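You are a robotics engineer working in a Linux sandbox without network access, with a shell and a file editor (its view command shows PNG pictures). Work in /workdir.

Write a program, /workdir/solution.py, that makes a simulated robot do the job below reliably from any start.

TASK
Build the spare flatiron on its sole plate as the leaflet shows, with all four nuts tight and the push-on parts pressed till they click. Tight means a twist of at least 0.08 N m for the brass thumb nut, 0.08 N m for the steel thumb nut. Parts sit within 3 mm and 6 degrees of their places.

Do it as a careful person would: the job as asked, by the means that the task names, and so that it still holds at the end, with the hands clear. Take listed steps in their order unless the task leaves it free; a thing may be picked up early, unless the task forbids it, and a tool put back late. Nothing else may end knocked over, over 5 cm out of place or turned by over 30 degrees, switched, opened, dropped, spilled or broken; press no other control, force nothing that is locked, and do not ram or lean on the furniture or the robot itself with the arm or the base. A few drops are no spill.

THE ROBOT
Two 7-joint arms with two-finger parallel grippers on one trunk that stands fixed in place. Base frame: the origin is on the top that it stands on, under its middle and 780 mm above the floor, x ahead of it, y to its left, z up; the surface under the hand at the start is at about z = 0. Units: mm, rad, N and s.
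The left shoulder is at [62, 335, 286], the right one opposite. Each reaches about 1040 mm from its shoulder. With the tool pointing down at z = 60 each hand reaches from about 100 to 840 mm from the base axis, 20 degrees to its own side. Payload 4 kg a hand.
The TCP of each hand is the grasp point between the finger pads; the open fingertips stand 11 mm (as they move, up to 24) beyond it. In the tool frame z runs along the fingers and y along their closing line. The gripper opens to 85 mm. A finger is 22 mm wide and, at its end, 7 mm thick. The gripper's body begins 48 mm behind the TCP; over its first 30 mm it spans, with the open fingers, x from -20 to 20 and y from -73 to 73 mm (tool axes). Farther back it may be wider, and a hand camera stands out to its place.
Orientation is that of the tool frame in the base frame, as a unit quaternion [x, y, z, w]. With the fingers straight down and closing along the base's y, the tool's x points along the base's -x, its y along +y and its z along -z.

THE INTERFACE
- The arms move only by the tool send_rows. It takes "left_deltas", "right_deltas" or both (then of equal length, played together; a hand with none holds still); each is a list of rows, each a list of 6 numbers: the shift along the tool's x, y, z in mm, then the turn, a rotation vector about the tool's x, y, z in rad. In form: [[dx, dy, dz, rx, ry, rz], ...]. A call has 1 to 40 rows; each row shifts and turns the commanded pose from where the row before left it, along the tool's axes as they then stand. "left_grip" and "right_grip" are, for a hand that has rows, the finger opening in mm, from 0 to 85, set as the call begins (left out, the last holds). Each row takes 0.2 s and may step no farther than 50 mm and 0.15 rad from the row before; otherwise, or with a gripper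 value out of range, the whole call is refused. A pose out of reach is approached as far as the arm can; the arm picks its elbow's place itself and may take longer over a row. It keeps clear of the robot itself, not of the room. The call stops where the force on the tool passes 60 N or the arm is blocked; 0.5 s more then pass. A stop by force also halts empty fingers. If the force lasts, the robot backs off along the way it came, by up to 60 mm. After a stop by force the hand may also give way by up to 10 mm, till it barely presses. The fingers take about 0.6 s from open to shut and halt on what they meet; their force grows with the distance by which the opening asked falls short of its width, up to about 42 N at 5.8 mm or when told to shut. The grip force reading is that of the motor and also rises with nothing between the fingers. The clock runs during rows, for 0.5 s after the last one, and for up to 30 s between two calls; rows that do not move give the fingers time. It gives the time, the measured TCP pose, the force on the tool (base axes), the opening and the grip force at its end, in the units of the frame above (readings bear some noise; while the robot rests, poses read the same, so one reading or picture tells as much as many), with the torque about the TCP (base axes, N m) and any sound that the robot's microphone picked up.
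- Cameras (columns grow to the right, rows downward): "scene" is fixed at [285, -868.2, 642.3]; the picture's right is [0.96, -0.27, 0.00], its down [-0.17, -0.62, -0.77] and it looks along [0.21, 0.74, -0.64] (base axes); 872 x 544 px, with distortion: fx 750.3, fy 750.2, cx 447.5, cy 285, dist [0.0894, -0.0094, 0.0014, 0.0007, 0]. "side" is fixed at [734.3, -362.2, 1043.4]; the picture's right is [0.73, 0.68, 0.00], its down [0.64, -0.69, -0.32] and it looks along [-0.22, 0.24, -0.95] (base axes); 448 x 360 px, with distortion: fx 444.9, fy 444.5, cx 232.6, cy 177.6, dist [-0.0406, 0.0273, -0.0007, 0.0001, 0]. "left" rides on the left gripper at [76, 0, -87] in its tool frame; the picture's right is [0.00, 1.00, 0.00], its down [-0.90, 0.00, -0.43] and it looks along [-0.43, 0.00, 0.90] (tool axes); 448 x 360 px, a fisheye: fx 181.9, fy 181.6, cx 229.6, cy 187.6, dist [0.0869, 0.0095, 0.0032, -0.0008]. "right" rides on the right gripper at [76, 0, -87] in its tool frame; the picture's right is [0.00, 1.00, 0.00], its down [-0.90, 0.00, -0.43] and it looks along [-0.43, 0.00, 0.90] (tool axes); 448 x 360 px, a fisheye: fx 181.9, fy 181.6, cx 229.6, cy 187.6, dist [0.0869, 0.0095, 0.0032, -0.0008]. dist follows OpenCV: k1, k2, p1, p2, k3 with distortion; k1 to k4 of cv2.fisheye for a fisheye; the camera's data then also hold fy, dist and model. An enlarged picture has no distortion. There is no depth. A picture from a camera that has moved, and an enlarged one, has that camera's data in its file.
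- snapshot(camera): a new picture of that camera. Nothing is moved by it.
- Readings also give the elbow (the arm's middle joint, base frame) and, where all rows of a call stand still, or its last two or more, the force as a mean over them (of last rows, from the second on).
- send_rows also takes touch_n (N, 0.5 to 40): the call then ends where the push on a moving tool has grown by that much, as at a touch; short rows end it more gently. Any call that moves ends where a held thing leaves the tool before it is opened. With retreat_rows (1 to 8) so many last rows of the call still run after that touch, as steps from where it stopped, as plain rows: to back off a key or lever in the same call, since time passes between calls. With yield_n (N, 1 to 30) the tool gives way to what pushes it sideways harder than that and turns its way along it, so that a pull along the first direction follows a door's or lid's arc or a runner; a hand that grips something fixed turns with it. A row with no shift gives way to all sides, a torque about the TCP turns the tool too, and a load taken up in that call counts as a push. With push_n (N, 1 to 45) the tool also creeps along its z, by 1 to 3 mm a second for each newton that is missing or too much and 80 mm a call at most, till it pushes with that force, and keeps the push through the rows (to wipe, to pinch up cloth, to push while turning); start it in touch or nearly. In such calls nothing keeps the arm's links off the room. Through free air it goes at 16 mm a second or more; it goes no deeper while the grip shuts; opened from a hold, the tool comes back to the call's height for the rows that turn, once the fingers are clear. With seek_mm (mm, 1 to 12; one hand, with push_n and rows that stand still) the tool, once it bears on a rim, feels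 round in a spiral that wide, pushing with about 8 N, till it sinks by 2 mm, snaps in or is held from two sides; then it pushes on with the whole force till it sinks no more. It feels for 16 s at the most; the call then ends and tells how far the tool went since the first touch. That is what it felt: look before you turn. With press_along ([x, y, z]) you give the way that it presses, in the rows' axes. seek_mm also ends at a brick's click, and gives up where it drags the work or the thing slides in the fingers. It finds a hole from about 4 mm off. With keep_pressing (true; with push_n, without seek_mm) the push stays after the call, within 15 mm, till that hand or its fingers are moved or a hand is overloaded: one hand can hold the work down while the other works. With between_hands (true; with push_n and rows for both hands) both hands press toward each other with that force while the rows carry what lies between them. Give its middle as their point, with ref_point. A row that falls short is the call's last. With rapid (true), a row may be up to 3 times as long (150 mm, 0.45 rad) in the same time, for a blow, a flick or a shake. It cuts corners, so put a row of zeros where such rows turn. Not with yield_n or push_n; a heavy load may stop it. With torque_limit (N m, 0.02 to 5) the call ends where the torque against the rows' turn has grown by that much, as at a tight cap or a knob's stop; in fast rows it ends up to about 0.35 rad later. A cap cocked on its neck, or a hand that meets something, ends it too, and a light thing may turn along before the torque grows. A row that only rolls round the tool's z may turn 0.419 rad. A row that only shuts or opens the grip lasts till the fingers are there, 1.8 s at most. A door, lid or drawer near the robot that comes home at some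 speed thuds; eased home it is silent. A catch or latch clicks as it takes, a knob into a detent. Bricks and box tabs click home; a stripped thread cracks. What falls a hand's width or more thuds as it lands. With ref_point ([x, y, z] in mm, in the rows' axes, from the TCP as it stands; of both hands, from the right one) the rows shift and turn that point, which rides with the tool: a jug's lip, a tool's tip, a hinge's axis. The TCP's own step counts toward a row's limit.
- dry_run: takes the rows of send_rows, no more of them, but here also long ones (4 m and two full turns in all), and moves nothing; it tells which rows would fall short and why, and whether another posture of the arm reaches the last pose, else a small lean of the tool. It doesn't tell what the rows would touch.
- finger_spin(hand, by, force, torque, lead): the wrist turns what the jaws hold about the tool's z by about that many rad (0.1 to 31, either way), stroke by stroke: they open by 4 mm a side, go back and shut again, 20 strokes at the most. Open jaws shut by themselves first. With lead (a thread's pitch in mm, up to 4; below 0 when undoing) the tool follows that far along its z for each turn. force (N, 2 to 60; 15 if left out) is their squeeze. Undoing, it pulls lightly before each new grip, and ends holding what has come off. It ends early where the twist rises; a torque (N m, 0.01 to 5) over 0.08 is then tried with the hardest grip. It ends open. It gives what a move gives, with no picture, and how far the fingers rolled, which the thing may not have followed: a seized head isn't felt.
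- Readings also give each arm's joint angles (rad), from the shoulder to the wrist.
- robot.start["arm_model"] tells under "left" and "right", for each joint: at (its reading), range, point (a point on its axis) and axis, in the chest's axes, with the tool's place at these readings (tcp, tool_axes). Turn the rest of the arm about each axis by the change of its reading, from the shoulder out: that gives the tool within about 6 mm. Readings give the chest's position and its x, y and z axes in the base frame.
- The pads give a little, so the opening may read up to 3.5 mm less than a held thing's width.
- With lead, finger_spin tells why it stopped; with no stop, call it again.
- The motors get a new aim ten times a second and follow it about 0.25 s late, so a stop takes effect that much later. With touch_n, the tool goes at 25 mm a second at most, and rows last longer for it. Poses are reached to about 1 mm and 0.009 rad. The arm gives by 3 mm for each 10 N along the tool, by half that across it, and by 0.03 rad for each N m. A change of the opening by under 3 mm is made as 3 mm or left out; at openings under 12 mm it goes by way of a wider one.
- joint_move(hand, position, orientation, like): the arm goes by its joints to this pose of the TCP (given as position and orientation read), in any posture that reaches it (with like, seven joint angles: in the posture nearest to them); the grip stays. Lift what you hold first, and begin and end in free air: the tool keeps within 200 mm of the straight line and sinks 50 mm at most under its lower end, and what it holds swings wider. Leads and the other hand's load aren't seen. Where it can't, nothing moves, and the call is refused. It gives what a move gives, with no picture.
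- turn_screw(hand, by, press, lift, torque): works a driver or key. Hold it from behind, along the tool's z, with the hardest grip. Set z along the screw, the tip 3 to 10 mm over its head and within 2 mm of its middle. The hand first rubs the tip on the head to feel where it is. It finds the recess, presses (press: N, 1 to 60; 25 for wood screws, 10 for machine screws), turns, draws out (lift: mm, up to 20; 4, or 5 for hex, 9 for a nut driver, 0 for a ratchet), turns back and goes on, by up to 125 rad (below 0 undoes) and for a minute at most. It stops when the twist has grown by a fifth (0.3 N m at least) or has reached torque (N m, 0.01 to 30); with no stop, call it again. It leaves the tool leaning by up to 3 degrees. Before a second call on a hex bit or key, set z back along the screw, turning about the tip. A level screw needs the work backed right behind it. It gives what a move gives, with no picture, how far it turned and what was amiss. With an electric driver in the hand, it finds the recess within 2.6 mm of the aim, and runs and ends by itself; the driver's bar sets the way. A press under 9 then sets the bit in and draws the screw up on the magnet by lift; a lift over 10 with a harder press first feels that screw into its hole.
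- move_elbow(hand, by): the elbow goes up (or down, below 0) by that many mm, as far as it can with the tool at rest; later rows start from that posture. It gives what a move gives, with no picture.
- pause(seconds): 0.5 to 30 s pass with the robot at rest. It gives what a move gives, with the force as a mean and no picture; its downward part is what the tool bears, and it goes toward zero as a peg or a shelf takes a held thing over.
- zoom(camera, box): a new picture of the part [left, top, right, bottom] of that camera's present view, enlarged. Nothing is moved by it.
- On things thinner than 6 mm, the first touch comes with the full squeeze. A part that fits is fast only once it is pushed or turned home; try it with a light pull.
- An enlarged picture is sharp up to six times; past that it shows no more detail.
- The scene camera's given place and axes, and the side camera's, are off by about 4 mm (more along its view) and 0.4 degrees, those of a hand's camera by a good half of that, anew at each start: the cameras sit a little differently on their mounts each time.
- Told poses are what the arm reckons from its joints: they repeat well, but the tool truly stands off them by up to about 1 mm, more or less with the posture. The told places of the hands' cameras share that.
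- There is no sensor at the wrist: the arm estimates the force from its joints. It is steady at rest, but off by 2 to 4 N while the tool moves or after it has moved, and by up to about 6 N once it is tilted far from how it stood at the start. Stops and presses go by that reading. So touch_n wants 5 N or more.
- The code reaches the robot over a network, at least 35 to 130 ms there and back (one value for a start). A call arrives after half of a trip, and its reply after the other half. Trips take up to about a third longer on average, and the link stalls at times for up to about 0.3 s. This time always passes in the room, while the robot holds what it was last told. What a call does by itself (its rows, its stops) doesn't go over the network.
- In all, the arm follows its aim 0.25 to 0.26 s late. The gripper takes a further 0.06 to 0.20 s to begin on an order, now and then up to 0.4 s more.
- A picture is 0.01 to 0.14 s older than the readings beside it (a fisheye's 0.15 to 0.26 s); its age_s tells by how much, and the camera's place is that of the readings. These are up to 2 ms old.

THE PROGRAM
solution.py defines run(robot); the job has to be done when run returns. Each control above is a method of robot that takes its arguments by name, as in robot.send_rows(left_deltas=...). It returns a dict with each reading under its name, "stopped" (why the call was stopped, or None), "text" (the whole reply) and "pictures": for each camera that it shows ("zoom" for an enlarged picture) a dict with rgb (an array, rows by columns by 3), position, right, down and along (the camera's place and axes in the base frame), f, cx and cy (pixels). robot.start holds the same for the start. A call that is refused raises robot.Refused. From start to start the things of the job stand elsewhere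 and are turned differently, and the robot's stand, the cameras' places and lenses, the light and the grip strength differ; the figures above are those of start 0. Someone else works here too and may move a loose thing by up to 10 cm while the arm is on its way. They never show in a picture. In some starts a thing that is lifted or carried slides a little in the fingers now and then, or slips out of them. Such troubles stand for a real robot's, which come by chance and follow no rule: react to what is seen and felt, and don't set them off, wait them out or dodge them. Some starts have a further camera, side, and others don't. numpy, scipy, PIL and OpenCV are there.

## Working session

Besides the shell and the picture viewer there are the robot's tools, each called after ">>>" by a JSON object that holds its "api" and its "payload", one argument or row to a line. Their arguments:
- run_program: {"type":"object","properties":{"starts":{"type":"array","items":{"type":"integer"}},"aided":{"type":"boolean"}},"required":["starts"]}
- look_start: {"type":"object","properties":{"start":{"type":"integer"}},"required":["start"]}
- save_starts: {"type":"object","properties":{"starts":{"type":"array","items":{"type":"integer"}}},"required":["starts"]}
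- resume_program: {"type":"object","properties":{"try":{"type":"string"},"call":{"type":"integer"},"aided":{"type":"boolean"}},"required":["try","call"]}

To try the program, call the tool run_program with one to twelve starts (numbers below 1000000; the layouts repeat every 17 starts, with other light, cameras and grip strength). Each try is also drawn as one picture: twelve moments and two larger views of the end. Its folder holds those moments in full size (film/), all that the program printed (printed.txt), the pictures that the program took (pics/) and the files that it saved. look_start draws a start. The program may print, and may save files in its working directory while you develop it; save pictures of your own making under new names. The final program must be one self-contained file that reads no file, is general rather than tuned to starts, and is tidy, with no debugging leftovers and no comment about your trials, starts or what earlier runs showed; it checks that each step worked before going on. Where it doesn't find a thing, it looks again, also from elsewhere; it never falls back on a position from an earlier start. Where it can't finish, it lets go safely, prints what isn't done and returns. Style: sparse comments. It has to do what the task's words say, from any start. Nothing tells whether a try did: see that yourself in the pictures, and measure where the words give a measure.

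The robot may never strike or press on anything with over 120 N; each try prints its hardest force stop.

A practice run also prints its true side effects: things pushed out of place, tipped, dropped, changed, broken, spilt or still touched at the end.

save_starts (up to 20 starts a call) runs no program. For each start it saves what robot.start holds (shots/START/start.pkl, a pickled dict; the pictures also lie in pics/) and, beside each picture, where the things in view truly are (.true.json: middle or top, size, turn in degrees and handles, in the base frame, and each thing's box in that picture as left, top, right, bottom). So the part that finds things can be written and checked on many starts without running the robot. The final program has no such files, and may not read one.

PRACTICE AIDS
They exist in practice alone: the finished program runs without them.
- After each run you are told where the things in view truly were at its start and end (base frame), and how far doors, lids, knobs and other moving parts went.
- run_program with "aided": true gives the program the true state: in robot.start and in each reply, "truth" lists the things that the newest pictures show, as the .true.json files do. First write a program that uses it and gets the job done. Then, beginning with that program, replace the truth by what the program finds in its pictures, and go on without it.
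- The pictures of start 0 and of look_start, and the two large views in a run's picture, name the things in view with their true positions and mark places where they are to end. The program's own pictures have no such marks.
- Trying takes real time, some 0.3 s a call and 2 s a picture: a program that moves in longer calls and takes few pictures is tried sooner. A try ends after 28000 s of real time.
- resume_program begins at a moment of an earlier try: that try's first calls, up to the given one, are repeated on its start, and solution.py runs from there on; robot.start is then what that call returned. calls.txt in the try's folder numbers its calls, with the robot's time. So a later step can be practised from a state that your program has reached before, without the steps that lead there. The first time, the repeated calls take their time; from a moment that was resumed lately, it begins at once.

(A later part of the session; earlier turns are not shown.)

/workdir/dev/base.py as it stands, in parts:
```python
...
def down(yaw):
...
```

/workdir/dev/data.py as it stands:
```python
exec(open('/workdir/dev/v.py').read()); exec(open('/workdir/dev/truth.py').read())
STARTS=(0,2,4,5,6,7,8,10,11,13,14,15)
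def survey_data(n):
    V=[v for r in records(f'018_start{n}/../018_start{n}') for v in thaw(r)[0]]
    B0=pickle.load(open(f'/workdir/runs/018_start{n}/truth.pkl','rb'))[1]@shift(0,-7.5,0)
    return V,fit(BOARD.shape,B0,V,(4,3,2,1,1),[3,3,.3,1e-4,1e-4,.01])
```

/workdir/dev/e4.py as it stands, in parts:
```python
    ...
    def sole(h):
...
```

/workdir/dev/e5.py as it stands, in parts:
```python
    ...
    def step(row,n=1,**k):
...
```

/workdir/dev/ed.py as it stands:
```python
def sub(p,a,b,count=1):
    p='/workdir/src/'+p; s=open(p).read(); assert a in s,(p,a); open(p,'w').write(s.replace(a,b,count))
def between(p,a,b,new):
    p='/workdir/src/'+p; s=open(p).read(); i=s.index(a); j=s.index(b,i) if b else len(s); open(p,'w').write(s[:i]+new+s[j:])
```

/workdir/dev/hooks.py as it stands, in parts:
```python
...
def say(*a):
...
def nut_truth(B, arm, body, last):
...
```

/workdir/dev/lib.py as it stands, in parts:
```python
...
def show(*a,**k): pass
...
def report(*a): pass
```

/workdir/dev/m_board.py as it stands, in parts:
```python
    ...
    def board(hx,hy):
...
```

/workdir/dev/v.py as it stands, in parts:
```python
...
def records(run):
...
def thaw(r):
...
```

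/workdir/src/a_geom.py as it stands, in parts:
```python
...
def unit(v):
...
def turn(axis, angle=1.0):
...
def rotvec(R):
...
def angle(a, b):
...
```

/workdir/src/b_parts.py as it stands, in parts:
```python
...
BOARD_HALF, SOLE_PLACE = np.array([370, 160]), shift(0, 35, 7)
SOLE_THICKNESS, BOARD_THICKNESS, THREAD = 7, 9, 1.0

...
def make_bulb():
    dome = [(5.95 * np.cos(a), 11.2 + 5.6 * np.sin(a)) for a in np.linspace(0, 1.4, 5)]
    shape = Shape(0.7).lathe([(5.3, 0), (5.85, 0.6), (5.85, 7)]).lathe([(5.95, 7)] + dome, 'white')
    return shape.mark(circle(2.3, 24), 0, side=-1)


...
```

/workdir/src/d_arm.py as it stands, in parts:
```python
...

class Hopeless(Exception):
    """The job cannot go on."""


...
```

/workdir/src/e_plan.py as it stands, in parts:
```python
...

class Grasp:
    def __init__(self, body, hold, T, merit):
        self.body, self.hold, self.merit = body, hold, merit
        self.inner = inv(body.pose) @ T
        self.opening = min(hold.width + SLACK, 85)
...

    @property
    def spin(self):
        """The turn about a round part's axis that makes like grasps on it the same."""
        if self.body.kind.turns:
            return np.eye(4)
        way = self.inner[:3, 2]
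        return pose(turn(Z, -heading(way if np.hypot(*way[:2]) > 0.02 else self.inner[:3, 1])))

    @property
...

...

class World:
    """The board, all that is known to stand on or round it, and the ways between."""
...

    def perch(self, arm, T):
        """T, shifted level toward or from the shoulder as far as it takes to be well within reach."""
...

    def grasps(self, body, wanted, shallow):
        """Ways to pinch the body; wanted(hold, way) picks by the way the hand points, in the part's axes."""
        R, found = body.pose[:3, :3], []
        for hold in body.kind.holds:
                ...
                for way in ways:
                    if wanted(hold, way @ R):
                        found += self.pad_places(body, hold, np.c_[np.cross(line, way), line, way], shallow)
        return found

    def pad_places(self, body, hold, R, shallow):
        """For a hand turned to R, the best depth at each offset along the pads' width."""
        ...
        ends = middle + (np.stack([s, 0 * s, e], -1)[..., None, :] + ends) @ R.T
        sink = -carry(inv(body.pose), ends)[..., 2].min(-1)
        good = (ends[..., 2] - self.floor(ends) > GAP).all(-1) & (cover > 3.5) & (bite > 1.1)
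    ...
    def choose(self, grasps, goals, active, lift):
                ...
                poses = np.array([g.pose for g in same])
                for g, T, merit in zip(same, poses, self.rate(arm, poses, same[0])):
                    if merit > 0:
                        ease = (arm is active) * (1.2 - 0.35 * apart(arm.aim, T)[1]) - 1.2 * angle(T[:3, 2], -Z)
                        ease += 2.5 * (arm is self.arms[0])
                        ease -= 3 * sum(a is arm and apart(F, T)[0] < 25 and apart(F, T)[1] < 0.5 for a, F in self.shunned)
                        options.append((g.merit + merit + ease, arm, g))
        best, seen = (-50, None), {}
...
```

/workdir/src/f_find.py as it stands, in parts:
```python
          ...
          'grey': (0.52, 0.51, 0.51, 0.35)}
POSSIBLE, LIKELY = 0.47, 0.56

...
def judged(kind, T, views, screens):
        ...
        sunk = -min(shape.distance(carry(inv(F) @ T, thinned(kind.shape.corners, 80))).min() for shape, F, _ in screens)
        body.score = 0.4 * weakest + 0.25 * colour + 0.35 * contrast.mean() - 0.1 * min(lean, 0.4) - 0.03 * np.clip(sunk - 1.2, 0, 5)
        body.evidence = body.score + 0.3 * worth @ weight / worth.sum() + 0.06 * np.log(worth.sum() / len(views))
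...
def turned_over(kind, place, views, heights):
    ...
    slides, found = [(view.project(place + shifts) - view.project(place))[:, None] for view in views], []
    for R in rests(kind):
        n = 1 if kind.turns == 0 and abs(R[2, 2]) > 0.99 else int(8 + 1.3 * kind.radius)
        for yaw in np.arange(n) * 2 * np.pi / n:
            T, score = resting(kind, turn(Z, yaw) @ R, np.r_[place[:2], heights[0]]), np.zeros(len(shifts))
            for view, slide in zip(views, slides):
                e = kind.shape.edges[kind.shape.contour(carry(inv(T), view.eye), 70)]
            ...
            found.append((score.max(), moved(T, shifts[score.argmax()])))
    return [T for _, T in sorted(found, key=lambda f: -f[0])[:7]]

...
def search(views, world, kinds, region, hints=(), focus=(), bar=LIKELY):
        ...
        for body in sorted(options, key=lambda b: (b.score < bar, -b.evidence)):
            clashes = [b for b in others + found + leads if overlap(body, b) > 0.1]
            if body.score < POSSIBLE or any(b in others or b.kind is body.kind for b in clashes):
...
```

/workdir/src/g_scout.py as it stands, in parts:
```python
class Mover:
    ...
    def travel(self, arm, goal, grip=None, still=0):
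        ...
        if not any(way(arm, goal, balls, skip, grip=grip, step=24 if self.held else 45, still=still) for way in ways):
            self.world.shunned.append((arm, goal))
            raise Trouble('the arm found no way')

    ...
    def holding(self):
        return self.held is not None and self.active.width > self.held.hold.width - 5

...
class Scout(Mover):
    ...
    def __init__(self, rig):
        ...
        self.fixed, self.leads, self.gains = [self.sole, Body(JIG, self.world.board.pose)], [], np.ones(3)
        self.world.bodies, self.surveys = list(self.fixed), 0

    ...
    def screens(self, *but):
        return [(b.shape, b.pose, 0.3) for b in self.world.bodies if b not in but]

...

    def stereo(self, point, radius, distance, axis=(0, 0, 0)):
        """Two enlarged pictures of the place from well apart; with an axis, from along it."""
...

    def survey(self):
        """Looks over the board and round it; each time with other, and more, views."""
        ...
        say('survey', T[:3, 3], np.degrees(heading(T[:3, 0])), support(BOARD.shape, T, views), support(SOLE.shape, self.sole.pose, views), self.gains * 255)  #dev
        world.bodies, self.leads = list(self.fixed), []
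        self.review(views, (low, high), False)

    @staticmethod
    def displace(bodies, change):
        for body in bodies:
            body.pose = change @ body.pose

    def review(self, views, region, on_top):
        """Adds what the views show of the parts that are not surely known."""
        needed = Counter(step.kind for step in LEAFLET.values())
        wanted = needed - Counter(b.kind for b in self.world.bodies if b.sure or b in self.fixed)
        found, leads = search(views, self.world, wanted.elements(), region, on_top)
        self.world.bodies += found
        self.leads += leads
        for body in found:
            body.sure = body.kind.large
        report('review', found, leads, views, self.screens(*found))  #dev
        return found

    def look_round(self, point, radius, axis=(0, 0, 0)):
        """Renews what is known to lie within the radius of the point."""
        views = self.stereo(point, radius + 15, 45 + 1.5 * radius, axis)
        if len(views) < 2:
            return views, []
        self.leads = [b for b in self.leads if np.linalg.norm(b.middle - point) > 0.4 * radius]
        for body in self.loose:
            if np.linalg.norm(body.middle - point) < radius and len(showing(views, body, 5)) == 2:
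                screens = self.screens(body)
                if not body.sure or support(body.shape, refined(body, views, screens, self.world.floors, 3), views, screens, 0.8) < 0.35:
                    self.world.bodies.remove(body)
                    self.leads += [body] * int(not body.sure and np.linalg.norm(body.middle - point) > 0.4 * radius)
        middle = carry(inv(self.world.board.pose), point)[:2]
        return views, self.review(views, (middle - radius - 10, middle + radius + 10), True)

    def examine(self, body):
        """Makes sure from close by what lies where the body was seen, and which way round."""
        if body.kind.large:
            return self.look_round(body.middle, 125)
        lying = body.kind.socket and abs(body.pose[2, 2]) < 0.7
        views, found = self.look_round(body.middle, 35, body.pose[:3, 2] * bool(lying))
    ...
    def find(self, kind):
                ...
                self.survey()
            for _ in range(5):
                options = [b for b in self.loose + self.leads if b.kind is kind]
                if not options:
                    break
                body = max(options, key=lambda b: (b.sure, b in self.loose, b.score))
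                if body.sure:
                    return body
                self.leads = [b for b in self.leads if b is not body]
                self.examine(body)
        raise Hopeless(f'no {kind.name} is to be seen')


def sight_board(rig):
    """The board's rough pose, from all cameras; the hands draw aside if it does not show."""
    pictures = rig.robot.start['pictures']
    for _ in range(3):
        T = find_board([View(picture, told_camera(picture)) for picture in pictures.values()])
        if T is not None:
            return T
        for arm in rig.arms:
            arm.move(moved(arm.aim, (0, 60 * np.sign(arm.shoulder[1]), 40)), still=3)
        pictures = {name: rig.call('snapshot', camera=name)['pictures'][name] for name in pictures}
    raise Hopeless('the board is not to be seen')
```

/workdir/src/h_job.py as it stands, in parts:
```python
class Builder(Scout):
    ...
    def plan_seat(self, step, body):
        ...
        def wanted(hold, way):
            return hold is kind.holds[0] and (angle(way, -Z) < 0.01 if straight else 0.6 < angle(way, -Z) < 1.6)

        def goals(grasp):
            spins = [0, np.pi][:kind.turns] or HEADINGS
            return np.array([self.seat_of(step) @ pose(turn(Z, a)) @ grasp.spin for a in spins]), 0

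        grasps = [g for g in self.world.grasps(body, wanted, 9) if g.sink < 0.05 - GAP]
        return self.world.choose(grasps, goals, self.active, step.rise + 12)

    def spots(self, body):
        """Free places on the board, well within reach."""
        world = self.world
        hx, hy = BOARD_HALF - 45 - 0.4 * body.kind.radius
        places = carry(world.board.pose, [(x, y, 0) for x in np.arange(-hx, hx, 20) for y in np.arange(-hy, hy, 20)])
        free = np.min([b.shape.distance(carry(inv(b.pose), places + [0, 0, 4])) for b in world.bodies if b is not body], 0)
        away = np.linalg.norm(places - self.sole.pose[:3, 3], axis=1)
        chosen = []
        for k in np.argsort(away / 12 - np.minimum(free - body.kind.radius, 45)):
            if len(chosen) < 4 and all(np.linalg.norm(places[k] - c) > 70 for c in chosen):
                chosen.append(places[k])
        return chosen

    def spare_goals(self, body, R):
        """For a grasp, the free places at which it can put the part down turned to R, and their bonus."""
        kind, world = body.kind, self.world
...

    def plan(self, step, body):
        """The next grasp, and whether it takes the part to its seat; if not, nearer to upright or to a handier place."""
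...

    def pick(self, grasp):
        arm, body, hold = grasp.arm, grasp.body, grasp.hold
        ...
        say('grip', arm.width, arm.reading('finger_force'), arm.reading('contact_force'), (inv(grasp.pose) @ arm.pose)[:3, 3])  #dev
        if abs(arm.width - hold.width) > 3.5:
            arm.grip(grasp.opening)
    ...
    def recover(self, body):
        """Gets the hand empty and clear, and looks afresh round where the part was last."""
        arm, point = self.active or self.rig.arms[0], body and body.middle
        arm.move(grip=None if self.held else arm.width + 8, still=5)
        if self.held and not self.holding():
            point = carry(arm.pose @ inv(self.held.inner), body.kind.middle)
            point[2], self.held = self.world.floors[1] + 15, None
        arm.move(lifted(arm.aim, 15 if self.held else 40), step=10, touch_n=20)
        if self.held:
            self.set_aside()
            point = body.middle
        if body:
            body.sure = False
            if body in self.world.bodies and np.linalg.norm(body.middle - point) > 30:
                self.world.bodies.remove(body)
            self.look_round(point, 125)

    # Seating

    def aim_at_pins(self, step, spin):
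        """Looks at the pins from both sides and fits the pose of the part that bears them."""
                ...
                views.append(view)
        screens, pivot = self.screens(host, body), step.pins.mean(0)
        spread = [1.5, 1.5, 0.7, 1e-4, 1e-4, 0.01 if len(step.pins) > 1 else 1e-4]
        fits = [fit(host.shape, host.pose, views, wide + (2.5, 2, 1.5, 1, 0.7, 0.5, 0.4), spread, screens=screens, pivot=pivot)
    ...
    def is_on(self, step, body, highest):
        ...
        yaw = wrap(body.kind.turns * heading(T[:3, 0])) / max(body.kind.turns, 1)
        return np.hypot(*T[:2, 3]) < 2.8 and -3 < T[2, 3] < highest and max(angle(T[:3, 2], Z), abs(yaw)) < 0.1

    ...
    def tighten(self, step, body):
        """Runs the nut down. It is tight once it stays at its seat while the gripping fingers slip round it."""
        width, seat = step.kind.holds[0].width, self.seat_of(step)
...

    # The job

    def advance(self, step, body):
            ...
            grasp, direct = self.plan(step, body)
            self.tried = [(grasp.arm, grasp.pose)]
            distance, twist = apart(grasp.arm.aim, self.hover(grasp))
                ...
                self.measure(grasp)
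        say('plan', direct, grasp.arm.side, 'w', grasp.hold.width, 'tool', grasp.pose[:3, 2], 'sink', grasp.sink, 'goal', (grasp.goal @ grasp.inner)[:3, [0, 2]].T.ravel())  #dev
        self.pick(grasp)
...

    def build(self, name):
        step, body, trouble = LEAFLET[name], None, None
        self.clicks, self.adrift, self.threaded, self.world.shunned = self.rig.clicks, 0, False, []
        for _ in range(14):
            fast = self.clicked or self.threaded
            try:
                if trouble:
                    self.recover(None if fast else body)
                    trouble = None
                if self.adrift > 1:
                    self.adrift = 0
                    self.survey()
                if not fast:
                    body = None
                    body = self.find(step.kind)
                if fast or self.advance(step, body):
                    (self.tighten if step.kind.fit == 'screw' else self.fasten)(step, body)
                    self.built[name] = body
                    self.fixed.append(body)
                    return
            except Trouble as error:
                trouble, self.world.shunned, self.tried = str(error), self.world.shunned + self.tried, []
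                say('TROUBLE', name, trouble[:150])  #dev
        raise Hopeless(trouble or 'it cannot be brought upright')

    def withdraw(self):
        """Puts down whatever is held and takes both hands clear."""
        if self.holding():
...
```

View /workdir/pics/s.png

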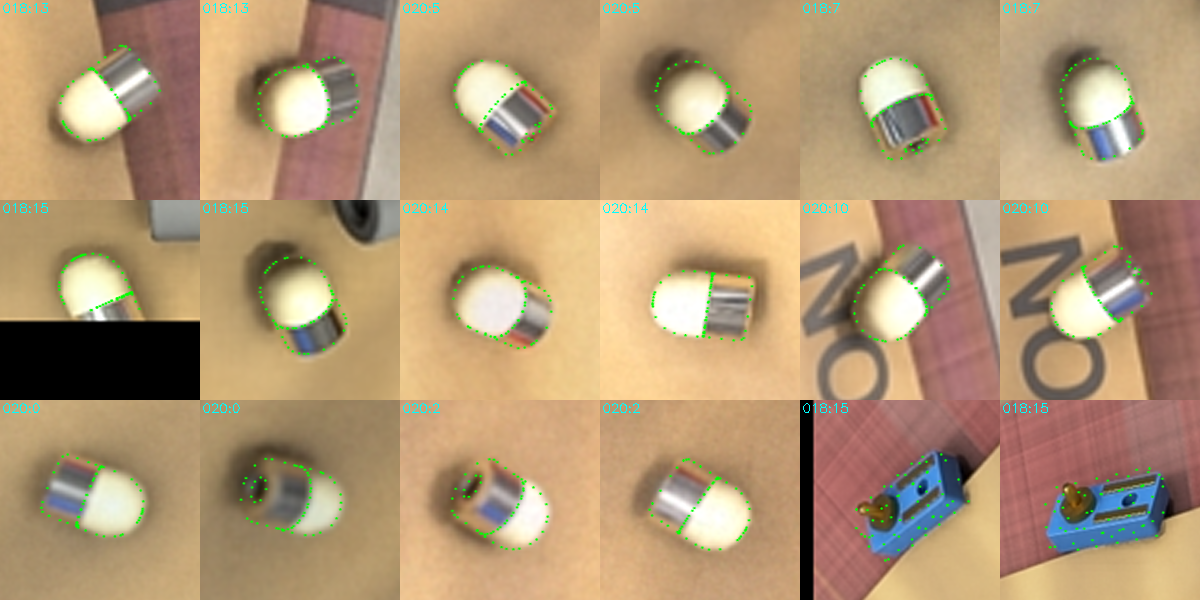

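```bash
cd /workdir && export OMP_NUM_THREADS=1 OPENBLAS_NUM_THREADS=1 && python3 - <<'E'
exec(open('dev/ed.py').read())
f='f_find.py'
sub(f,"clashes = [b for b in others + found + leads if","clashes = [b for b in world.bodies + found + leads if")
sub(f,"0.35 * contrast.mean()","0.35 * np.average(contrast, weights=worth)")
sub('b_parts.py',"""    shape = Shape(0.7).lathe([(5.3, 0), (5.85, 0.6), (5.85, 7)]).lathe([(5.95, 7)] + dome, 'white')
    return shape.mark(circle(2.3, 24), 0, side=-1)""","""    shape = Shape(0.7).lathe([(5.3, 0), (5.85, 0.6), (5.85, 7)])
    shape.edges[:, 13] *= 0.25  # The base mirrors what it lies on, so its outline counts less.
    return shape.lathe([(5.95, 7)] + dome, 'white').mark(circle(2.3, 24), 0, side=-1)""")
E
python3 dev/t_s6.py BULB 018:13 020:5 018:7 018:15 020:14 020:10 020:0 020:2 | cut -c1-120;  (python3 dev/t_survey.py 020:2 018:5 018:7 018:13 > /tmp/a.txt 2>&1 & python3 dev/t_survey.py 020:5 020:10 020:14 018:15  > /tmp/b.txt 2>&1; wait); cat /tmp/a.txt /tmp/b.txt
```

```text
018:13 87 2 | 63/104 t91 d1 s-0.0 o0.00 | 66/104 t4 d3 s-0.4 o0.00 | 61/101 t90 d1 s0.1 o0.00 | 60/99 t89 d1 s-0.0 o0.00
020:5 90 4 | 63/100 t3 d2 s0.4 o0.00 | 53/92 t97 d1 s-0.5 o0.00 | 52/90 t95 d1 s-0.5 o0.00 | 53/88 t88 d3 s-1.3 o0.00 | 
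018:7 90 3 | 61/96 t1 d1 s1.6 o0.26 | 54/94 t90 d1 s0.2 o0.00 | 48/87 t89 d1 s0.4 o0.00 | 45/78 t90 d4 s0.2 o0.00 | 42/7
018:15 90 4 | 68/107 t7 d3 s0.6 o0.00 | 54/91 t96 d0 s-0.4 o0.00 | 52/89 t92 d1 s-0.8 o0.00 | 51/85 t91 d1 s-0.3 o0.00 |
020:14 88 4 | 63/100 t89 d1 s-1.7 o0.00 | 59/95 t2 d3 s0.5 o0.00 | 56/93 t88 d1 s-0.2 o0.00 | 56/93 t89 d1 s-0.5 o0.00 |
020:10 90 2 | 64/101 t1 d3 s-0.1 o0.00 | 57/94 t90 d1 s0.0 o0.00 | 57/94 t90 d1 s-0.0 o0.00 | 55/89 t90 d4 s-0.1 o0.00 |
020:0 90 4 | 66/106 t88 d1 s-0.3 o0.00 | 63/102 t88 d1 s-0.6 o0.00 | 56/95 t86 d1 s-0.1 o0.00 | 54/92 t87 d1 s-0.6 o0.00
020:2 90 4 | 60/100 t87 d2 s0.1 o0.00 | 61/100 t3 d5 s0.7 o0.00 | 60/99 t88 d2 s-0.1 o0.00 | 56/94 t84 d2 s0.5 o0.00 | 5
020:2 75s  leads 18 elem 80(0) plat 81(0) nut 65 61!FAR140 64(64) spac 69(67) ther 66(0) spin 64(0) bloc 77(42) fuse 68(48) cove 67(43) deck 79(0) nut 69 63(61) knob 76(55) hand 72(0) bulb 61(71) slee 67(57) cap 76(48)
018:5 75s  leads 23 elem 84(0) plat 79(0) nut 80 77(64) spac 76(58) ther 70(0) spin !MISSING['56'](65) bloc 67(51) fuse 71(54) cove 67(41) deck 83(0) nut 73 70(53) knob 78(0) hand 79(0) bulb 63!T0/90(70) slee 70(56) cap 77(0)
018:7 70s  leads 25 elem 84(0) plat 82(0) nut 81 81(62) spac 75(64) ther 74(0) spin 71(51) bloc 68(46) fuse 73 59!FAR203(55) cove 66(43) deck 85(0) nut 72 63(57) knob 79(0) hand 80(0) bulb 62!T0/90(68) slee 73(58) cap 77(0)
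018:13 65s  leads 16 elem 84(0) plat 81(0) nut 80 79(63) spac 79(57) ther 71(0) spin 73(0) bloc 67(0) fuse 70(47) cove 66(43) deck 82(0) nut 74 61(58) knob 77(41) hand 76(0) bulb 63(69) slee 66(52) cap 81(0)
020:5 75s  leads 23 elem 84(0) plat 80(0) nut 81 79(60) spac 74(55) ther 69(0) spin 57!FAR5(63) bloc 68!FAR6(48) fuse 71(54) cove 67(0) deck 83(0) nut 72 72(55) knob 77(0) hand 79(0) bulb 62!T0/90(72) slee 72(58) cap 77(0)
020:10 73s  leads 25 elem 84(0) plat 81(0) nut 80 77(64) spac 76(67) ther 74(0) spin 73(52) bloc 69(46) fuse 71(53) cove 66(40) deck 84(0) nut 71 67(62) knob 79(46) hand 79(0) bulb 64!T0/90(61) slee 70(57) cap 82(0)
020:14 68s  leads 25 elem 84(0) plat 80(66) nut 77 71(60) spac 75(57) ther 74(0) spin 70(65) bloc 73(0) fuse 63(55) cove 67(43) deck 84(0) nut 75 72(64) knob 78(43) hand 78(0) bulb 61!T0/88(67) slee 63(56) cap 76(45)
018:15 68s  leads 18 elem 85(0) plat 82(0) nut 83 81(65) spac 73(57) ther 64!FAR11(0) spin 70(43) bloc 74(46) fuse 74(44) cove 66(0) deck 84(0) nut 73 59(57) knob 74(0) hand 80(0) bulb 68!T0/90(62) slee 69(42) cap 81(47)
```

```bash
cd /workdir && export OMP_NUM_THREADS=1 OPENBLAS_NUM_THREADS=1 && python3 - <<'E'
exec(open('dev/ed.py').read())
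f='f_find.py'
sub(f,"""    for R in rests(kind):
        n = 1 if kind.turns == 0 and abs(R[2, 2]) > 0.99 else int(8 + 1.3 * kind.radius)
        for yaw in np.arange(n) * 2 * np.pi / n:
            T, score = resting(kind, turn(Z, yaw) @ R, np.r_[place[:2], heights[0]]), np.zeros(len(shifts))
""","""    for stencil in [s for s in stencils(kind) if len(heights) > 1 or not s.leaning]:
        n = 1 if stencil.round else int(8 + 1.3 * kind.radius)
        for yaw in np.arange(n) * 2 * np.pi / n:
            T, score = resting(kind, turn(Z, yaw) @ stencil.R, np.r_[place[:2], heights[0]]), np.zeros(len(shifts))
""")
sub(f,"key=lambda f: -f[0])[:7]]","key=lambda f: -f[0])[:6 + len(heights)]]")

g='g_scout.py'
sub('d_arm.py','''class Hopeless(Exception):''','''class NoWay(Trouble):
    """The arm cannot get to a pose."""


class Hopeless(Exception):''')
sub(g,"raise Trouble('the arm found no way')","raise NoWay('the arm found no way')")
sub(g,"return self.held is not None and self.active.width > self.held.hold.width - 5","return self.held is not None and self.active.width > max(self.held.hold.width - 9, self.held.hold.width / 2)")
sub(g,"        return [(b.shape, b.pose, 0.3) for b in self.world.bodies if b not in but]","        return [(BOARD.shape, self.world.board.pose, -1)] + [(b.shape, b.pose, 0.3) for b in self.world.bodies if b not in but]")
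between(g,"    def stereo(self","    def survey(self)",'''    def plan_stereo(self, point, distance, axis):
        """An arm and two poses that show the point from well apart, and from along the axis; rather ones not yet tried."""
        leans = [turn(turn(Z, a) @ X, tilt) for tilt in (0.15, 0.35, 0.55) for a in HEADINGS[::2]]
        poses = np.array([pose(L @ downward(a), point) for L in leans for a in HEADINGS[::2]]) @ shift(-20, 0, -distance)
        rays = unit((poses @ MOUNT)[:, :3, 3] - point)
        sight = np.concatenate([point + rays[:, None] * np.arange(30, 150, 10)[:, None], np.full((len(rays), 12, 1), 12)], -1)
        worth = self.world.clearance(None, sight, cap=0) / 5 - 3 * np.arccos(rays[:, 2]) ** 2
        worth += 6 * np.minimum(np.abs(rays @ axis), 0.62) - 99 * (self.world.clearance(poses, gripper_balls(85, 0), cap=20) < 15)
        pairs = 6 * np.minimum(np.arccos(np.clip(rays @ rays.T, -1, 1)), 0.8)
        pairs -= 0.5 * np.arccos(np.clip(poses[:, :3, 0] @ poses[:, :3, 0].T, -1, 1))
        options = []
        for arm in self.rig.arms:
            merit = self.world.postures(arm, poses)[1]
            merit = np.where(merit > 0, merit, -99) + worth - self.world.shunning(arm, poses, 0.4 * distance)
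            way = np.array([0.3 * twist + length / 500 for length, twist in (apart(arm.aim, T) for T in poses)])
            total = pairs + merit + (merit - way)[:, None] + 0.6 * (arm is self.active) + 0.6 * (arm is self.rig.arms[0])
            options.append((total.max(), arm, poses[list(np.unravel_index(total.argmax(), total.shape))]))
        return max(options, key=lambda o: o[0])

    def stereo(self, point, radius, distance, axis=(0, 0, 0)):
        """Two enlarged pictures of the place, or none."""
        for _ in range(4):
            merit, arm, poses = self.plan_stereo(point, distance, axis)
            if merit < -50:
                distance += 40
                continue
            self.take_over(arm)
            try:
                views = []
                for T in poses:
                    self.travel(arm, T, grip=85, still=3)
                    views += self.look(arm, point, radius)
                    self.world.shunned.append((arm, T, 0.7))
                return views
            except NoWay:
                continue
        return []

''')
sub(g,"self.world.shunned.append((arm, goal))","self.world.shunned.append((arm, goal, 3))")
sub('e_plan.py',"""                        ease -= 3 * sum(a is arm and apart(F, T)[0] < 25 and apart(F, T)[1] < 0.5 for a, F in self.shunned)
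""","")
sub('e_plan.py',"zip(same, poses, self.rate(arm, poses, same[0])):\n                    if merit > 0:","zip(same, poses, self.rate(arm, poses, same[0]) - self.shunning(arm, poses, 25)):\n                    if merit > -50:")
sub('e_plan.py','''    def perch(self''','''    def shunning(self, arm, poses, reach):
        """For each pose, the penalty for being like ones that were tried before."""
        penalty = np.zeros(len(poses))
        for other, T, weight in self.shunned:
            alike = (np.linalg.norm((poses - T)[:, :3, 3], axis=1) < reach) & (np.sum(poses[:, :3, :3] * T[:3, :3], (1, 2)) > 2.75)
            penalty += weight * alike * (other is arm)
        return penalty

    def perch(self''')
sub('h_job.py',"self.tried = [(grasp.arm, grasp.pose)]","self.tried = [(grasp.arm, grasp.pose, 3)]")
between(g,"        world.bodies, self.leads = list(self.fixed), []","def sight_board",'''        world.bodies, self.leads = list(self.fixed), []
        self.review(views, (low, high), self.lacking(self.fixed))

    @staticmethod
    def displace(bodies, change):
        for body in bodies:
            body.pose = change @ body.pose

    @staticmethod
    def lacking(bodies):
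        return list(Counter(step.kind for step in LEAFLET.values()) - Counter(body.kind for body in bodies))

    def square(self, point, half):
        middle = carry(inv(self.world.board.pose), point)[:2]
        return middle - half, middle + half

    def forget(self, bodies):
        self.world.bodies, self.leads = ([b for b in known if b not in bodies] for known in (self.world.bodies, self.leads))

    def review(self, views, region, kinds, hints=(), focus=(), bar=LIKELY):
        """Adds the parts of these kinds that the views show."""
        found, leads = search(views, self.world, kinds, region, hints, focus, bar)
        self.world.bodies += found
        self.leads += [] if focus else leads
        for body in found:
            body.sure = body.kind.large
        report('close' if focus else 'review', found, leads, views, self.screens(*found), hints)  #dev
        return found

    def look_round(self, point, kind):
        """Renews what is known to lie within a hand's length of the point, seeking this kind of part and all lost ones."""
        views = self.stereo(point, 140, 230)
        if len(views) < 2:
            return
        stale = []
        for body in self.loose + self.leads:
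            if np.linalg.norm(body.middle - point) < 125 and len(showing(views, body.middle, 5)) == 2:
                screens = self.screens(body)
                if body.kind is kind or body in self.loose and POSSIBLE > judged(
                        body.kind, refined(body, views, screens, self.world.floors, 3), views, screens).score:
                    stale.append(body)
        self.forget(stale)
        self.review(views, self.square(point, 135), list(dict.fromkeys([kind] + self.lacking(self.world.bodies))), stale)

    def examine(self, body, bar):
        """Makes sure from close by what lies where the body was seen, and which way round; tells whether it is such a part."""
        point, lying = body.middle, body.kind.socket and abs(body.pose[2, 2]) < 0.7
        views = self.stereo(point, 50, 97, body.pose[:3, 2] * bool(lying))
        rivals = [b for b in self.loose + self.leads if not b.sure and np.linalg.norm(b.middle - point) < 12]
        self.forget(rivals)
        if len(views) < 2:
            return False
        kinds = self.lacking(b for b in self.world.bodies if b.sure or b in self.fixed)
        found = self.review(views, self.square(point, 45), kinds, rivals, [point], bar)
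        for part in [part for part in found if np.linalg.norm(part.middle - point) < 20]:
            wrong = upside_down(part, views) if part.kind.socket else part.kind is SPACER and part.tilt > np.pi / 2
            part.sure = wrong is not None
            if wrong:
                part.pose = flipped(part.kind, part.pose)
        return any(part.kind is body.kind for part in found)

    def find(self, kind, near):
        """A loose part of this kind, as seen from close by; rather the one that is near the given point."""
        for k, renew in enumerate([None, self.survey, partial(self.look_round, self.sole.middle, kind), self.survey, self.survey]):
            if renew:
                renew()
            for _ in range(7):
                options = [b for b in self.loose + self.leads if b.kind is kind]
                if not options:
                    break
                body = max(options, key=lambda b: (b.sure, b in self.loose, b.score + 0.1 * (np.linalg.norm(b.middle - near) < 90)))
                if body.sure:
                    return body
                known = body in self.loose
                if kind.large or not self.examine(body, LIKELY - 0.02 * k) and known:
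                    self.forget([body] * (not known))
                    self.look_round(body.middle, kind)
        raise Hopeless(f'no {kind.name} is to be seen')


''')
E
grep -n "sure" src/*.py | cut -c1-170
```

```text
src/b_parts.py:150:PLATE = Kind('pressure plate', with_holes(Shape(1.2).prism(PLATE_LINE, 0, 7, 'black'), 7, PLATE_HOLES),
src/b_parts.py:207:    """A thing in the room. score and evidence tell how well pictures bore it out, sure that it needs no closer look."""
src/b_parts.py:211:        self.score, self.evidence, self.sure = 0.0, 0.0, False
src/c_view.py:124:    """Lightness and two measures of hue."""
src/g_scout.py:190:            body.sure = body.kind.large
src/g_scout.py:210:        """Makes sure from close by what lies where the body was seen, and which way round; tells whether it is such a part."""
src/g_scout.py:213:        rivals = [b for b in self.loose + self.leads if not b.sure and np.linalg.norm(b.middle - point) < 12]
src/g_scout.py:217:        kinds = self.lacking(b for b in self.world.bodies if b.sure or b in self.fixed)
src/g_scout.py:221:            part.sure = wrong is not None
src/g_scout.py:235:                body = max(options, key=lambda b: (b.sure, b in self.loose, b.score + 0.1 * (np.linalg.norm(b.middle - near) < 90)))
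src/g_scout.py:236:                if body.sure:
src/h_job.py:114:    def measure(self, grasp):
src/h_job.py:120:        say('measure', body.kind.name, found.middle - body.middle, np.degrees(rotvec(found.pose[:3, :3] @ body.pose[:3, :3].T)), score, np.degrees(found.
src/h_job.py:184:        body.pose, body.sure = resting(body.kind, at_rest(body.kind, body.pose[:3, :3]), place), False
src/h_job.py:207:            body.sure = False
src/h_job.py:395:                self.measure(grasp)
```

```bash
cd /workdir && export OMP_NUM_THREADS=1 OPENBLAS_NUM_THREADS=1 && python3 - <<'E'
exec(open('dev/ed.py').read())
g='g_scout.py'; h='h_job.py'; e='e_plan.py'
between(g,"    def find(self, kind, near)","def sight_board",'''    def missed(self, body):
        return sum(np.linalg.norm(body.middle - point) < 12 for point in self.misses)

    def find(self, kind, near):
        """A loose part of this kind, as seen from close by; rather the one that is near the given point."""
        for k, renew in enumerate([None, self.survey, partial(self.look_round, self.sole.middle, kind), self.survey, self.survey]):
            if renew:
                renew()
            for _ in range(8):
                options = [b for b in self.loose + self.leads if b.kind is kind and (b.sure or self.missed(b) < k + 2)]
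                if not options:
                    break
                body = max(options, key=lambda b: (b.sure, -self.missed(b) // 2, b in self.loose,
                                                   b.score + 0.1 * (np.linalg.norm(b.middle - near) < 90)))
                if body.sure:
                    return body
                known = body in self.loose
                if kind.large or not self.examine(body, LIKELY - 0.02 * k):
                    self.forget([body])
                    self.misses.append(body.middle)
                    if known or kind.large:
                        self.look_round(body.middle, kind, [body])
        raise Hopeless(f'no {kind.name} is to be seen')


''')
sub(g,"(b.sure, -self.missed(b) // 2, b in self.loose,\n                                                   b.score + 0.1 * (np.linalg.norm(b.middle - near) < 90)))",
      "(b.sure, b in self.loose, b.score - 0.1 * self.missed(b)\n                                                   + 0.1 * (np.linalg.norm(b.middle - near) < 90)))")
sub(g,"def look_round(self, point, kind):","def look_round(self, point, kind, hints=()):")
sub(g,"[kind] + self.lacking(self.world.bodies))), stale)","[kind] + self.lacking(self.world.bodies))), [*stale, *hints])")
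sub(g,"body in self.loose and POSSIBLE > judged(","body in self.loose and GONE > judged(")
sub('f_find.py',"POSSIBLE, LIKELY = 0.47, 0.56","GONE, POSSIBLE, LIKELY = 0.4, 0.47, 0.56")
sub(g,"self.world.bodies, self.surveys = list(self.fixed), 0","self.world.bodies, self.surveys, self.misses = list(self.fixed), 0, []")

# leaning put-down
sub(e,'''class Grasp:
    def __init__(self, body, hold, T, merit):
        self.body, self.hold, self.merit = body, hold, merit
''','''def leaning(kind, R, way):
    """Which way is up, in the part's axes, as a hand that points this way lets it go to end turned to R.

    A small part that is stood up may still lean toward a slanted hand, since it drops upright by itself.
    """
    most = 0 if kind.large or R[2, 2] < 0.9 else np.arctan2(kind.size[:2].min(), kind.size[2]) / 2
    return turn(unit(np.cross(way, R[2])), np.clip(angle(-way, R[2]) - 0.5, 0, most)) @ R[2]


class Grasp:
    def __init__(self, body, hold, T, merit):
        self.body, self.hold, self.merit = body, hold, merit
''')
sub(e,'''    def grasps(self, body, wanted, shallow):
        """Ways to pinch the body; wanted(hold, way) picks by the way the hand points, in the part's axes."""''',
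'''    def grasps(self, body, wanted, shallow):
        """Ways to pinch the body. For the way the hand points, wanted(hold, way) gives the way that will be up
        when it is let go (both in the part's axes), or None; shallow weighs against fingertips below the part then."""''')
sub(e,'''                    if wanted(hold, way @ R):
                        found += self.pad_places(body, hold, np.c_[np.cross(line, way), line, way], shallow)''',
'''                    up = wanted(hold, way @ R)
                    if up is not None:
                        found += self.pad_places(body, hold, np.c_[np.cross(line, way), line, way], up, shallow)''')
sub(e,"def pad_places(self, body, hold, R, shallow):","def pad_places(self, body, hold, R, up, shallow):")
sub(e,"sink = -carry(inv(body.pose), ends)[..., 2].min(-1)","sink = (body.shape.corners @ up).min() - (carry(inv(body.pose), ends) @ up).min(-1)")
sub(h,"            return hold is kind.holds[0] and (angle(way, -Z) < 0.01 if straight else 0.6 < angle(way, -Z) < 1.6)",
"""            fits = angle(way, -Z) < 0.01 if straight else 0.6 < angle(way, -Z) < 1.6
            return Z if fits and hold is kind.holds[0] else None""")
between(h,"        def goals(grasp):\n            here, width","    def plan(self",'''        def goals(grasp):
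            here = places @ grasp.spin @ pose(swing(leaning(kind, R, grasp.inner[:3, 2]), R[2]))
            lowest = carry(here[0], kind.shape.corners)[:, 2].min()
            drop = max(0, lowest + GAP - carry(here[0], grasp.tips)[:, 2].min())
            return np.array([lifted(T, world.floors[1] - lowest + drop) for T in here]), bonus - 0.3 * drop - 99 * (drop > 4)

        return goals

    def plan_move(self, body, R):
        """A grasp and a free place to put the part down, turned to R."""
        def wanted(hold, way):
            up = leaning(body.kind, R, way)
            if body.kind.turns == 0:
                fits = abs(angle(way, -Z) - angle(up, Z)) < 1.0 and (hold.line is None or abs(R[2, 2]) < 0.5)
            else:
                fits = abs(hold.line @ R[2]) < 0.1 and angle(way, -up) < 1.0
            return up if fits else None

        grasps = self.world.grasps(body, wanted, 0.5 * (R[2, 2] > 0.9))
        return self.world.choose(grasps, self.spare_goals(body, R), self.active, 30)

''')
between(e,"    @property\n    def sink(self):","class World:",'''    @property
    def tips(self):
        """The corners of the fingertips, in the part's frame."""
        width = self.hold.width
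        return carry(self.inner, [(x, y * width / 2, tip(width)) for x in (PAD_HALF, -PAD_HALF) for y in (1, -1)])


''')
sub(h,"if g.sink < 0.05 - GAP]","if g.tips[:, 2].min() > GAP - 0.05]")
sub(h,"'sink', grasp.sink,","'tips', grasp.tips[:, 2].min(), 'merit', grasp.merit, 'lean', np.degrees(angle(grasp.goal[:3, 2], Z)),")
sub(h,"for b in world.bodies if b is not body], 0)\n        away","for b in world.bodies + self.leads if b is not body], 0)\n        away")

# measure
between(h,"    def measure(self, grasp):","    def pick(self",'''    def measure(self, grasp, first):
        """Brings the hand over the part and fits its pose anew; at first, the handle's both ways round."""
        body, screens = grasp.body, self.screens(grasp.body)
        views = self.views_from(grasp.arm, body, self.hover(grasp), grasp.opening)
        guesses = [Body(body.kind, body.pose @ pose(turn(Z, a))) for a in [0, np.pi][:1 + (first and body.kind is HANDLE)]]
        fits = [judged(body.kind, refined(guess, views, screens, self.world.floors, 6), views, screens) for guess in guesses]
        found = max(fits, key=lambda b: b.evidence)
        say('measure', body.kind.name, found.middle - body.middle, np.degrees(rotvec(found.pose[:3, :3] @ body.pose[:3, :3].T)), [round(b.score, 2) for b in fits], np.degrees(found.tilt))  #dev
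        show('pick ' + body.kind.name, views, [(body, found.pose)], screens)  #dev
        if found.score < GONE:
            raise Trouble('the part is not where it was')
        body.pose = found.pose

''')
sub(h,"self.measure(grasp)","self.measure(grasp, not again)")
sub(h,"if abs(arm.width - hold.width) > 3.5:","if not -5.5 < arm.width - hold.width < 3.5:")
sub(h,"np.hypot(*T[:2, 3]) < 2.8 and","np.hypot(*T[:2, 3]) < 4.5 and")
E
cat > dev/t_meas.py <<'E'
exec(open('/workdir/dev/data.py').read())
res={}
for n in map(int,sys.argv[1:]):
    R=records(f'020_start{n}'); B=[T for k,T,m in R[0]['screens'] if k=='JIG'][0]; floors=B[2,3]+np.array([-9,0,7.])
    for i,r in enumerate(R):
        if r['tag'].startswith('pick'):
            V,b,s=thaw(r); k,T=b[0]; scr=[(BOARD.shape,B,-1)]
            sc=judged(k,refined(Body(k,T),V,scr,floors,6),V,scr).score
            d=k.size.min()*0.5+10 if not k.large else 25
            off=max(judged(k,refined(Body(k,moved(T,turn(Z,a)@X*d)),V,scr,floors,6),V,scr).score for a in (0.5,2.5,4.5))
            res.setdefault(k.name,[]).append(f'{sc*100:.0f}({off*100:.0f})'+(f'[{n}#{i}]' if sc<.5 else ''))
for k,v in sorted(res.items()): print(k,*v)
E
(python3 dev/t_meas.py 0 5 10 > /tmp/a.txt 2>&1 & python3 dev/t_meas.py 2 4 14  > /tmp/b.txt 2>&1; wait); cat /tmp/a.txt /tmp/b.txt
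```

```text
brass nut 85(38) 86(60) 84(47) 77(32) 74(33) 87(29) 86(38) 80(49) 86(28) 84(32) 84(28) 83(30) 88(26) 46(23)[10#18] 85(28)
bulb 70(17) 65(18) 72(14) 73(13) 57(17) 64(14) 76(15) 53(18) 62(21) 64(18) 63(18) 50(22) 75(16) 66(16) 77(13) 75(15) 62(18) 66(17) 77(24)
cord sleeve 79(39) 78(42) 83(37) 83(17) 73(40) 82(37) 84(52) 84(42)
cover 71(26) 74(28) 71(28) 71(28) 70(26)
deck 90(36) 91(40) 90(27)
fuse 77(31) 82(17) 82(14)
handle 85(34) 87(42) 87(41) 79(31) 86(30) 62(26) 83(26) 86(33)
heating element 89(39) 89(41) 90(40)
knob 81(33) 82(30) 74(31)
lamp cap 78(43) 82(26)
pressure plate 92(31) 90(31) 90(34)
spacer 84(18) 86(18) 87(29)
spindle 80(17) 72(24) 78(29) 75(57)
steel nut 78(22) 83(23) 78(17) 83(20) 84(38) 84(20)
terminal block 75(32) 78(32) 45(32)[5#48] 35(38)[5#54] 32(35)[5#58] 41(37)[5#61] 47(40)[5#64] 43(36)[5#68] 44(34)[5#71] 43(39)[5#74] 77(38) 73(35) 70(29) 80(42) 75(36)
thermostat 75(39) 14(14)[0#54] 88(34) 88(31) 86(31)
brass nut 85(31) 85(34) 87(33) 87(35) 86(36) 86(32) 87(34) 86(34) 86(34) 85(38) 86(38) 88(38) 86(36) 86(35) 85(30) 83(44) 87(42) 60(32) 81(34) 80(30) 85(29)
bulb 71(17) 60(19) 75(25) 50(22)[2#173] 49(35)[2#174] 50(33)[2#185] 57(30) 58(36) 70(26) 79(23)
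cord sleeve 82(37)
cover 72(25) 66(25)
deck 89(34) 80(34)
fuse 84(25) 73(18)
handle 76(33) 85(37) 63(41) 78(30) 86(41)
heating element 88(35) 88(39) 91(42)
knob 80(29) 79(39)
lamp cap 78(47)
pressure plate 81(32) 80(25) 91(34)
spacer 88(18) 83(25) 87(28)
spindle 78(27) 77(30) 76(32)
steel nut 84(20) 76(43) 82(28) 81(19) 80(24)
terminal block 41(36)[2#79] 66(31) 80(40) 74(38)
thermostat 83(29) 81(38) 87(34)
```

```bash
cd /workdir && export OMP_NUM_THREADS=1 OPENBLAS_NUM_THREADS=1 && python3 - <<'E'
exec(open('dev/ed.py').read())
g='g_scout.py'; h='h_job.py'; e='e_plan.py'
sub(h,"if found.score < GONE:","if found.score < POSSIBLE:")
between(h,"        if body:\n            body.sure = False","    # Seating",'''        if body:
            body.sure = False
            self.forget([body])
            self.look_round(point, body.kind, [body])
        return point

''')
sub(h,"        \"\"\"Gets the hand empty and clear, and looks afresh round where the part was last.\"\"\"","        \"\"\"Gets the hand empty and clear, and looks afresh round where the part was last; gives that place.\"\"\"")
between(h,"    def aim_at_pins(self","        screens, pivot = self.screens(host, body)",'''    def sight_pins(self, pins, hover, screens):
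        """Two poses near the hover from which the pins show past the fingers and the held part."""
        grasp = self.held
        arm, body, width = grasp.arm, grasp.body, grasp.hold.width
        out = 28 + 0.65 * (body.kind.size[1] if body.kind.large else width)
        offsets = [(x, y, z) for x in (0, -out) for y in (0, out, -out) for z in (0, -20, -45)]
        places = self.vantage(arm, hover, offsets, gripper_balls(grasp.opening, width), [body])
        if not len(places):
            raise Trouble('there is no room to look at its pins')
        marks = (pins[:, None] + np.vstack([ring(circle(6, 6), z) for z in (5, 0, -3)])).reshape(-1, 3)
        seen = []
        for T in places:
            lens = View(arm.lens, T @ arm.mount, [(finger_screen(round(width)), T, 1.5), (body.shape, T @ inv(grasp.inner), 1.5)])
            seen.append(np.mean(lens.shows(marks, screens) & (unit(marks - lens.eye) @ lens.camera[:3, 2] > 0.55)))
        rays = (places @ arm.mount)[:, :3, 3] - pins.mean(0)
        merit = 4 * np.array(seen) - np.linalg.norm(rays, axis=1) / 150 - np.linalg.norm((places - hover)[:, :3, 3], axis=1) / 150
        pairs = merit + merit[:, None] + 4 * np.minimum(np.arccos(np.clip(unit(rays) @ unit(rays).T, -1, 1)), 0.55)
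        pair = list(np.unravel_index(pairs.argmax(), pairs.shape))
        say('sight', [(inv(hover) @ T)[:3, 3].round() for T in places[pair]], np.array(seen)[pair], np.degrees(angle(*rays[pair])), len(places))  #dev
        return sorted(places[pair], key=lambda T: apart(T, arm.aim)[0])

    def aim_at_pins(self, step, spin):
        """Looks at the pins from two sides and fits the pose of the part that bears them."""
        grasp = self.held
        arm, body = grasp.arm, grasp.body
        host = self.built[step.host] if step.host else self.sole
        hover = lifted(self.seat_of(step) @ spin, step.rise + 12) @ grasp.inner
        pins, screens, views = carry(host.pose, step.pins - [0, 0, 4]), self.screens(host, body), []
        spots = [(pin, 16) for pin in pins]
        if 0 < np.linalg.norm(pins[0] - pins[-1]) < 40:
            spots = [(pins.mean(0), 26)]
        for k, T in enumerate(self.sight_pins(pins, hover, screens)):
            if k:
                self.go(arm, T, step=24, still=3)
            else:
                self.travel(arm, T, still=3)
            for view in [view for spot in spots for view in self.look(arm, *spot)]:
                view.screens.append((body.shape, view.tool @ inv(grasp.inner), 1.0))
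                views.append(view)
''')
sub(h,"        screens, pivot = self.screens(host, body), step.pins.mean(0)\n        spread = [1.5, 1.5, 0.7, 1e-4, 1e-4, 0.01 if len(step.pins) > 1 else 1e-4]",
"        pivot, spread = step.pins.mean(0), [1.5, 1.5, 0.7, 1e-4, 1e-4, 0.01 if len(step.pins) > 1 else 1e-4]")
sub('b_parts.py',"THREAD = 7, 9, 1.0","THREAD = 7, 9, 0.8")
between(h,"        for _ in range(5):\n            start, last","    # The job",'''        for _ in range(5):
            start, last = pose(downward(yaw), np.r_[body.pose[:2, 3], level]), self.threaded and height < 1.8
            self.go(arm, start, step=6)
            due = 2 * np.pi * (max(height, 0 if self.threaded else 5) / THREAD + (1.2 if last else 0.4))
            while due > 0:
                turned = arm.roll(start, min(stroke, max(due, 1)), 0.3, width - 3)
                arm.roll(start @ pose(turn(Z, turned)), -turned, 0.3, opening)
                self.mind_elbow(arm)
                due -= max(turned, 0.3)
                nut_truth(self, arm, body, last)  #dev
            if last:
                arm.roll(start, min(stroke, 0.9), 0.06, 0)
                arm.move(grip=opening, still=4)
                nut_truth(self, arm, body, last)  #dev
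            self.go(arm, lifted(arm.aim, hover[2, 3] - level), step=15)
            height = self.inspect(step, body, arm, hover, opening)
            self.threaded = self.threaded or height < 3.5
            say('nut', height, last)  #dev
            if last and height < 1.8:
                return
        raise Trouble('it does not come tight')

''')
sub(h,'''"""Runs the nut down. It is tight once it stays at its seat while the gripping fingers slip round it."""''','''"""Runs the nut down to its seat and on till the fingers slip round it, at last under the hardest grip."""''')
between(h,"    def build(self, name):","    def withdraw(self)",'''    def build(self, name):
        step, body, trouble, near = LEAFLET[name], None, None, self.sole.middle
        self.clicks, self.adrift, self.threaded, self.misses, self.world.shunned = self.rig.clicks, 0, False, [], []
        for _ in range(14):
            fast = self.clicked or self.threaded
            try:
                if trouble:
                    self.recover(None if fast else body)
                    trouble = None
                if self.adrift > 1:
                    self.adrift = 0
                    self.survey()
                if not fast:
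                    near, body = body.middle if body else near, None
                    body = self.find(step.kind, near)
                if fast or self.advance(step, body):
                    (self.tighten if step.kind.fit == 'screw' else self.fasten)(step, body)
                    self.built[name] = body
                    self.fixed.append(body)
                    return
            except (Trouble, self.rig.robot.Refused) as error:
                trouble, self.world.shunned, self.tried = str(error), self.world.shunned + self.tried, []
                self.misses += [body.middle] if body else []
                say('TROUBLE', name, trouble[:150])  #dev
        raise Hopeless(trouble or 'it cannot be brought upright')

''')
sub(h,"looks afresh round where the part was last; gives that place.","looks afresh round where the part was last.")
sub(h,"        return point\n\n    # Seating","\n    # Seating")
sub(h,"""        arm, point = self.active or self.rig.arms[0], body and body.middle
""","""        arm = self.active or self.rig.arms[0]
""")
sub(h,"""            point = carry(arm.pose @ inv(self.held.inner), body.kind.middle)
            point[2], self.held = self.world.floors[1] + 15, None
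""","""            body.pose, self.held = arm.pose @ inv(self.held.inner), None
            body.pose[2, 3] -= body.middle[2] - self.world.floors[1] - 15
""")
sub(h,"""            self.set_aside()
            point = body.middle
        if body:
            body.sure = False
            self.forget([body])
            self.look_round(point, body.kind, [body])""","""            self.set_aside()
        if body:
            self.forget([body])
            self.look_round(body.middle, body.kind, [body])""")
E
sed -n '/def recover/,/# Seating/p' src/h_job.py; cat dev/t_plan.py
```

```text
    def recover(self, body):
        """Gets the hand empty and clear, and looks afresh round where the part was last."""
        arm = self.active or self.rig.arms[0]
        arm.move(grip=None if self.held else arm.width + 8, still=5)
        if self.held and not self.holding():
            body.pose, self.held = arm.pose @ inv(self.held.inner), None
            body.pose[2, 3] -= body.middle[2] - self.world.floors[1] - 15
        arm.move(lifted(arm.aim, 15 if self.held else 40), step=10, touch_n=20)
        if self.held:
            self.set_aside()
        if body:
            self.forget([body])
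            self.look_round(body.middle, body.kind, [body])

    # Seating
exec(open('/workdir/dev/lib.py').read()); exec(open('/workdir/dev/truth.py').read())
say=lambda *a:None
for n in map(int,sys.argv[1:]):
    rig=Rig(Fake(n)); B=true_world(rig,shot_truth(n)); print('layout',n)
    try:
        for k,T in pickle.load(open(f'/tmp/found{n}.pkl','rb')):
            if k in('CAP','SLEEVE') and n: B.world.bodies.append(Body(globals()[k],T))
    except FileNotFoundError: pass
    for name,step in LEAFLET.items():
        bs=[b for b in B.loose if b.kind is step.kind]
        if not bs: continue
        body=bs[0]; line=f'  {name:16s}'; plain=True
        for k in range(4):
            t=time.time()
            try: g,direct=B.plan(step,body)
            except Trouble: line+=' NO GRASP'; plain=False; break
            G=g.goal@g.inner; dt=time.time()-t; plain&=direct and angle(G[:3,2],-Z)<.1
            line+=f" | {'seat' if direct else 'move'} {g.arm.side[0]} w{g.hold.width:.0f} {np.degrees(angle(g.pose[:3,2],-Z)):.0f}->{np.degrees(angle(G[:3,2],-Z)):.0f} {dt:.1f}s"
            B.active=g.arm; g.arm.aim=G
            if direct: break
            body.pose=resting(body.kind,g.goal[:3,:3],np.r_[carry(g.goal,body.kind.middle)[:2],9])
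        body.pose=B.seat_of(step); B.built[name]=body; B.fixed.append(body)
        a,T=B.over(body,50,20); a2,T2=B.over(body,0,0)
        c=B.world.clearance(T[None],gripper_balls(50,50))[0],B.world.clearance(T2[None],gripper_balls(0,0),[body])[0]
        if not plain or n==0: print(line,*(['over',a.side,round(T[2,3]),np.round(c,1)] if n==0 else []))
```

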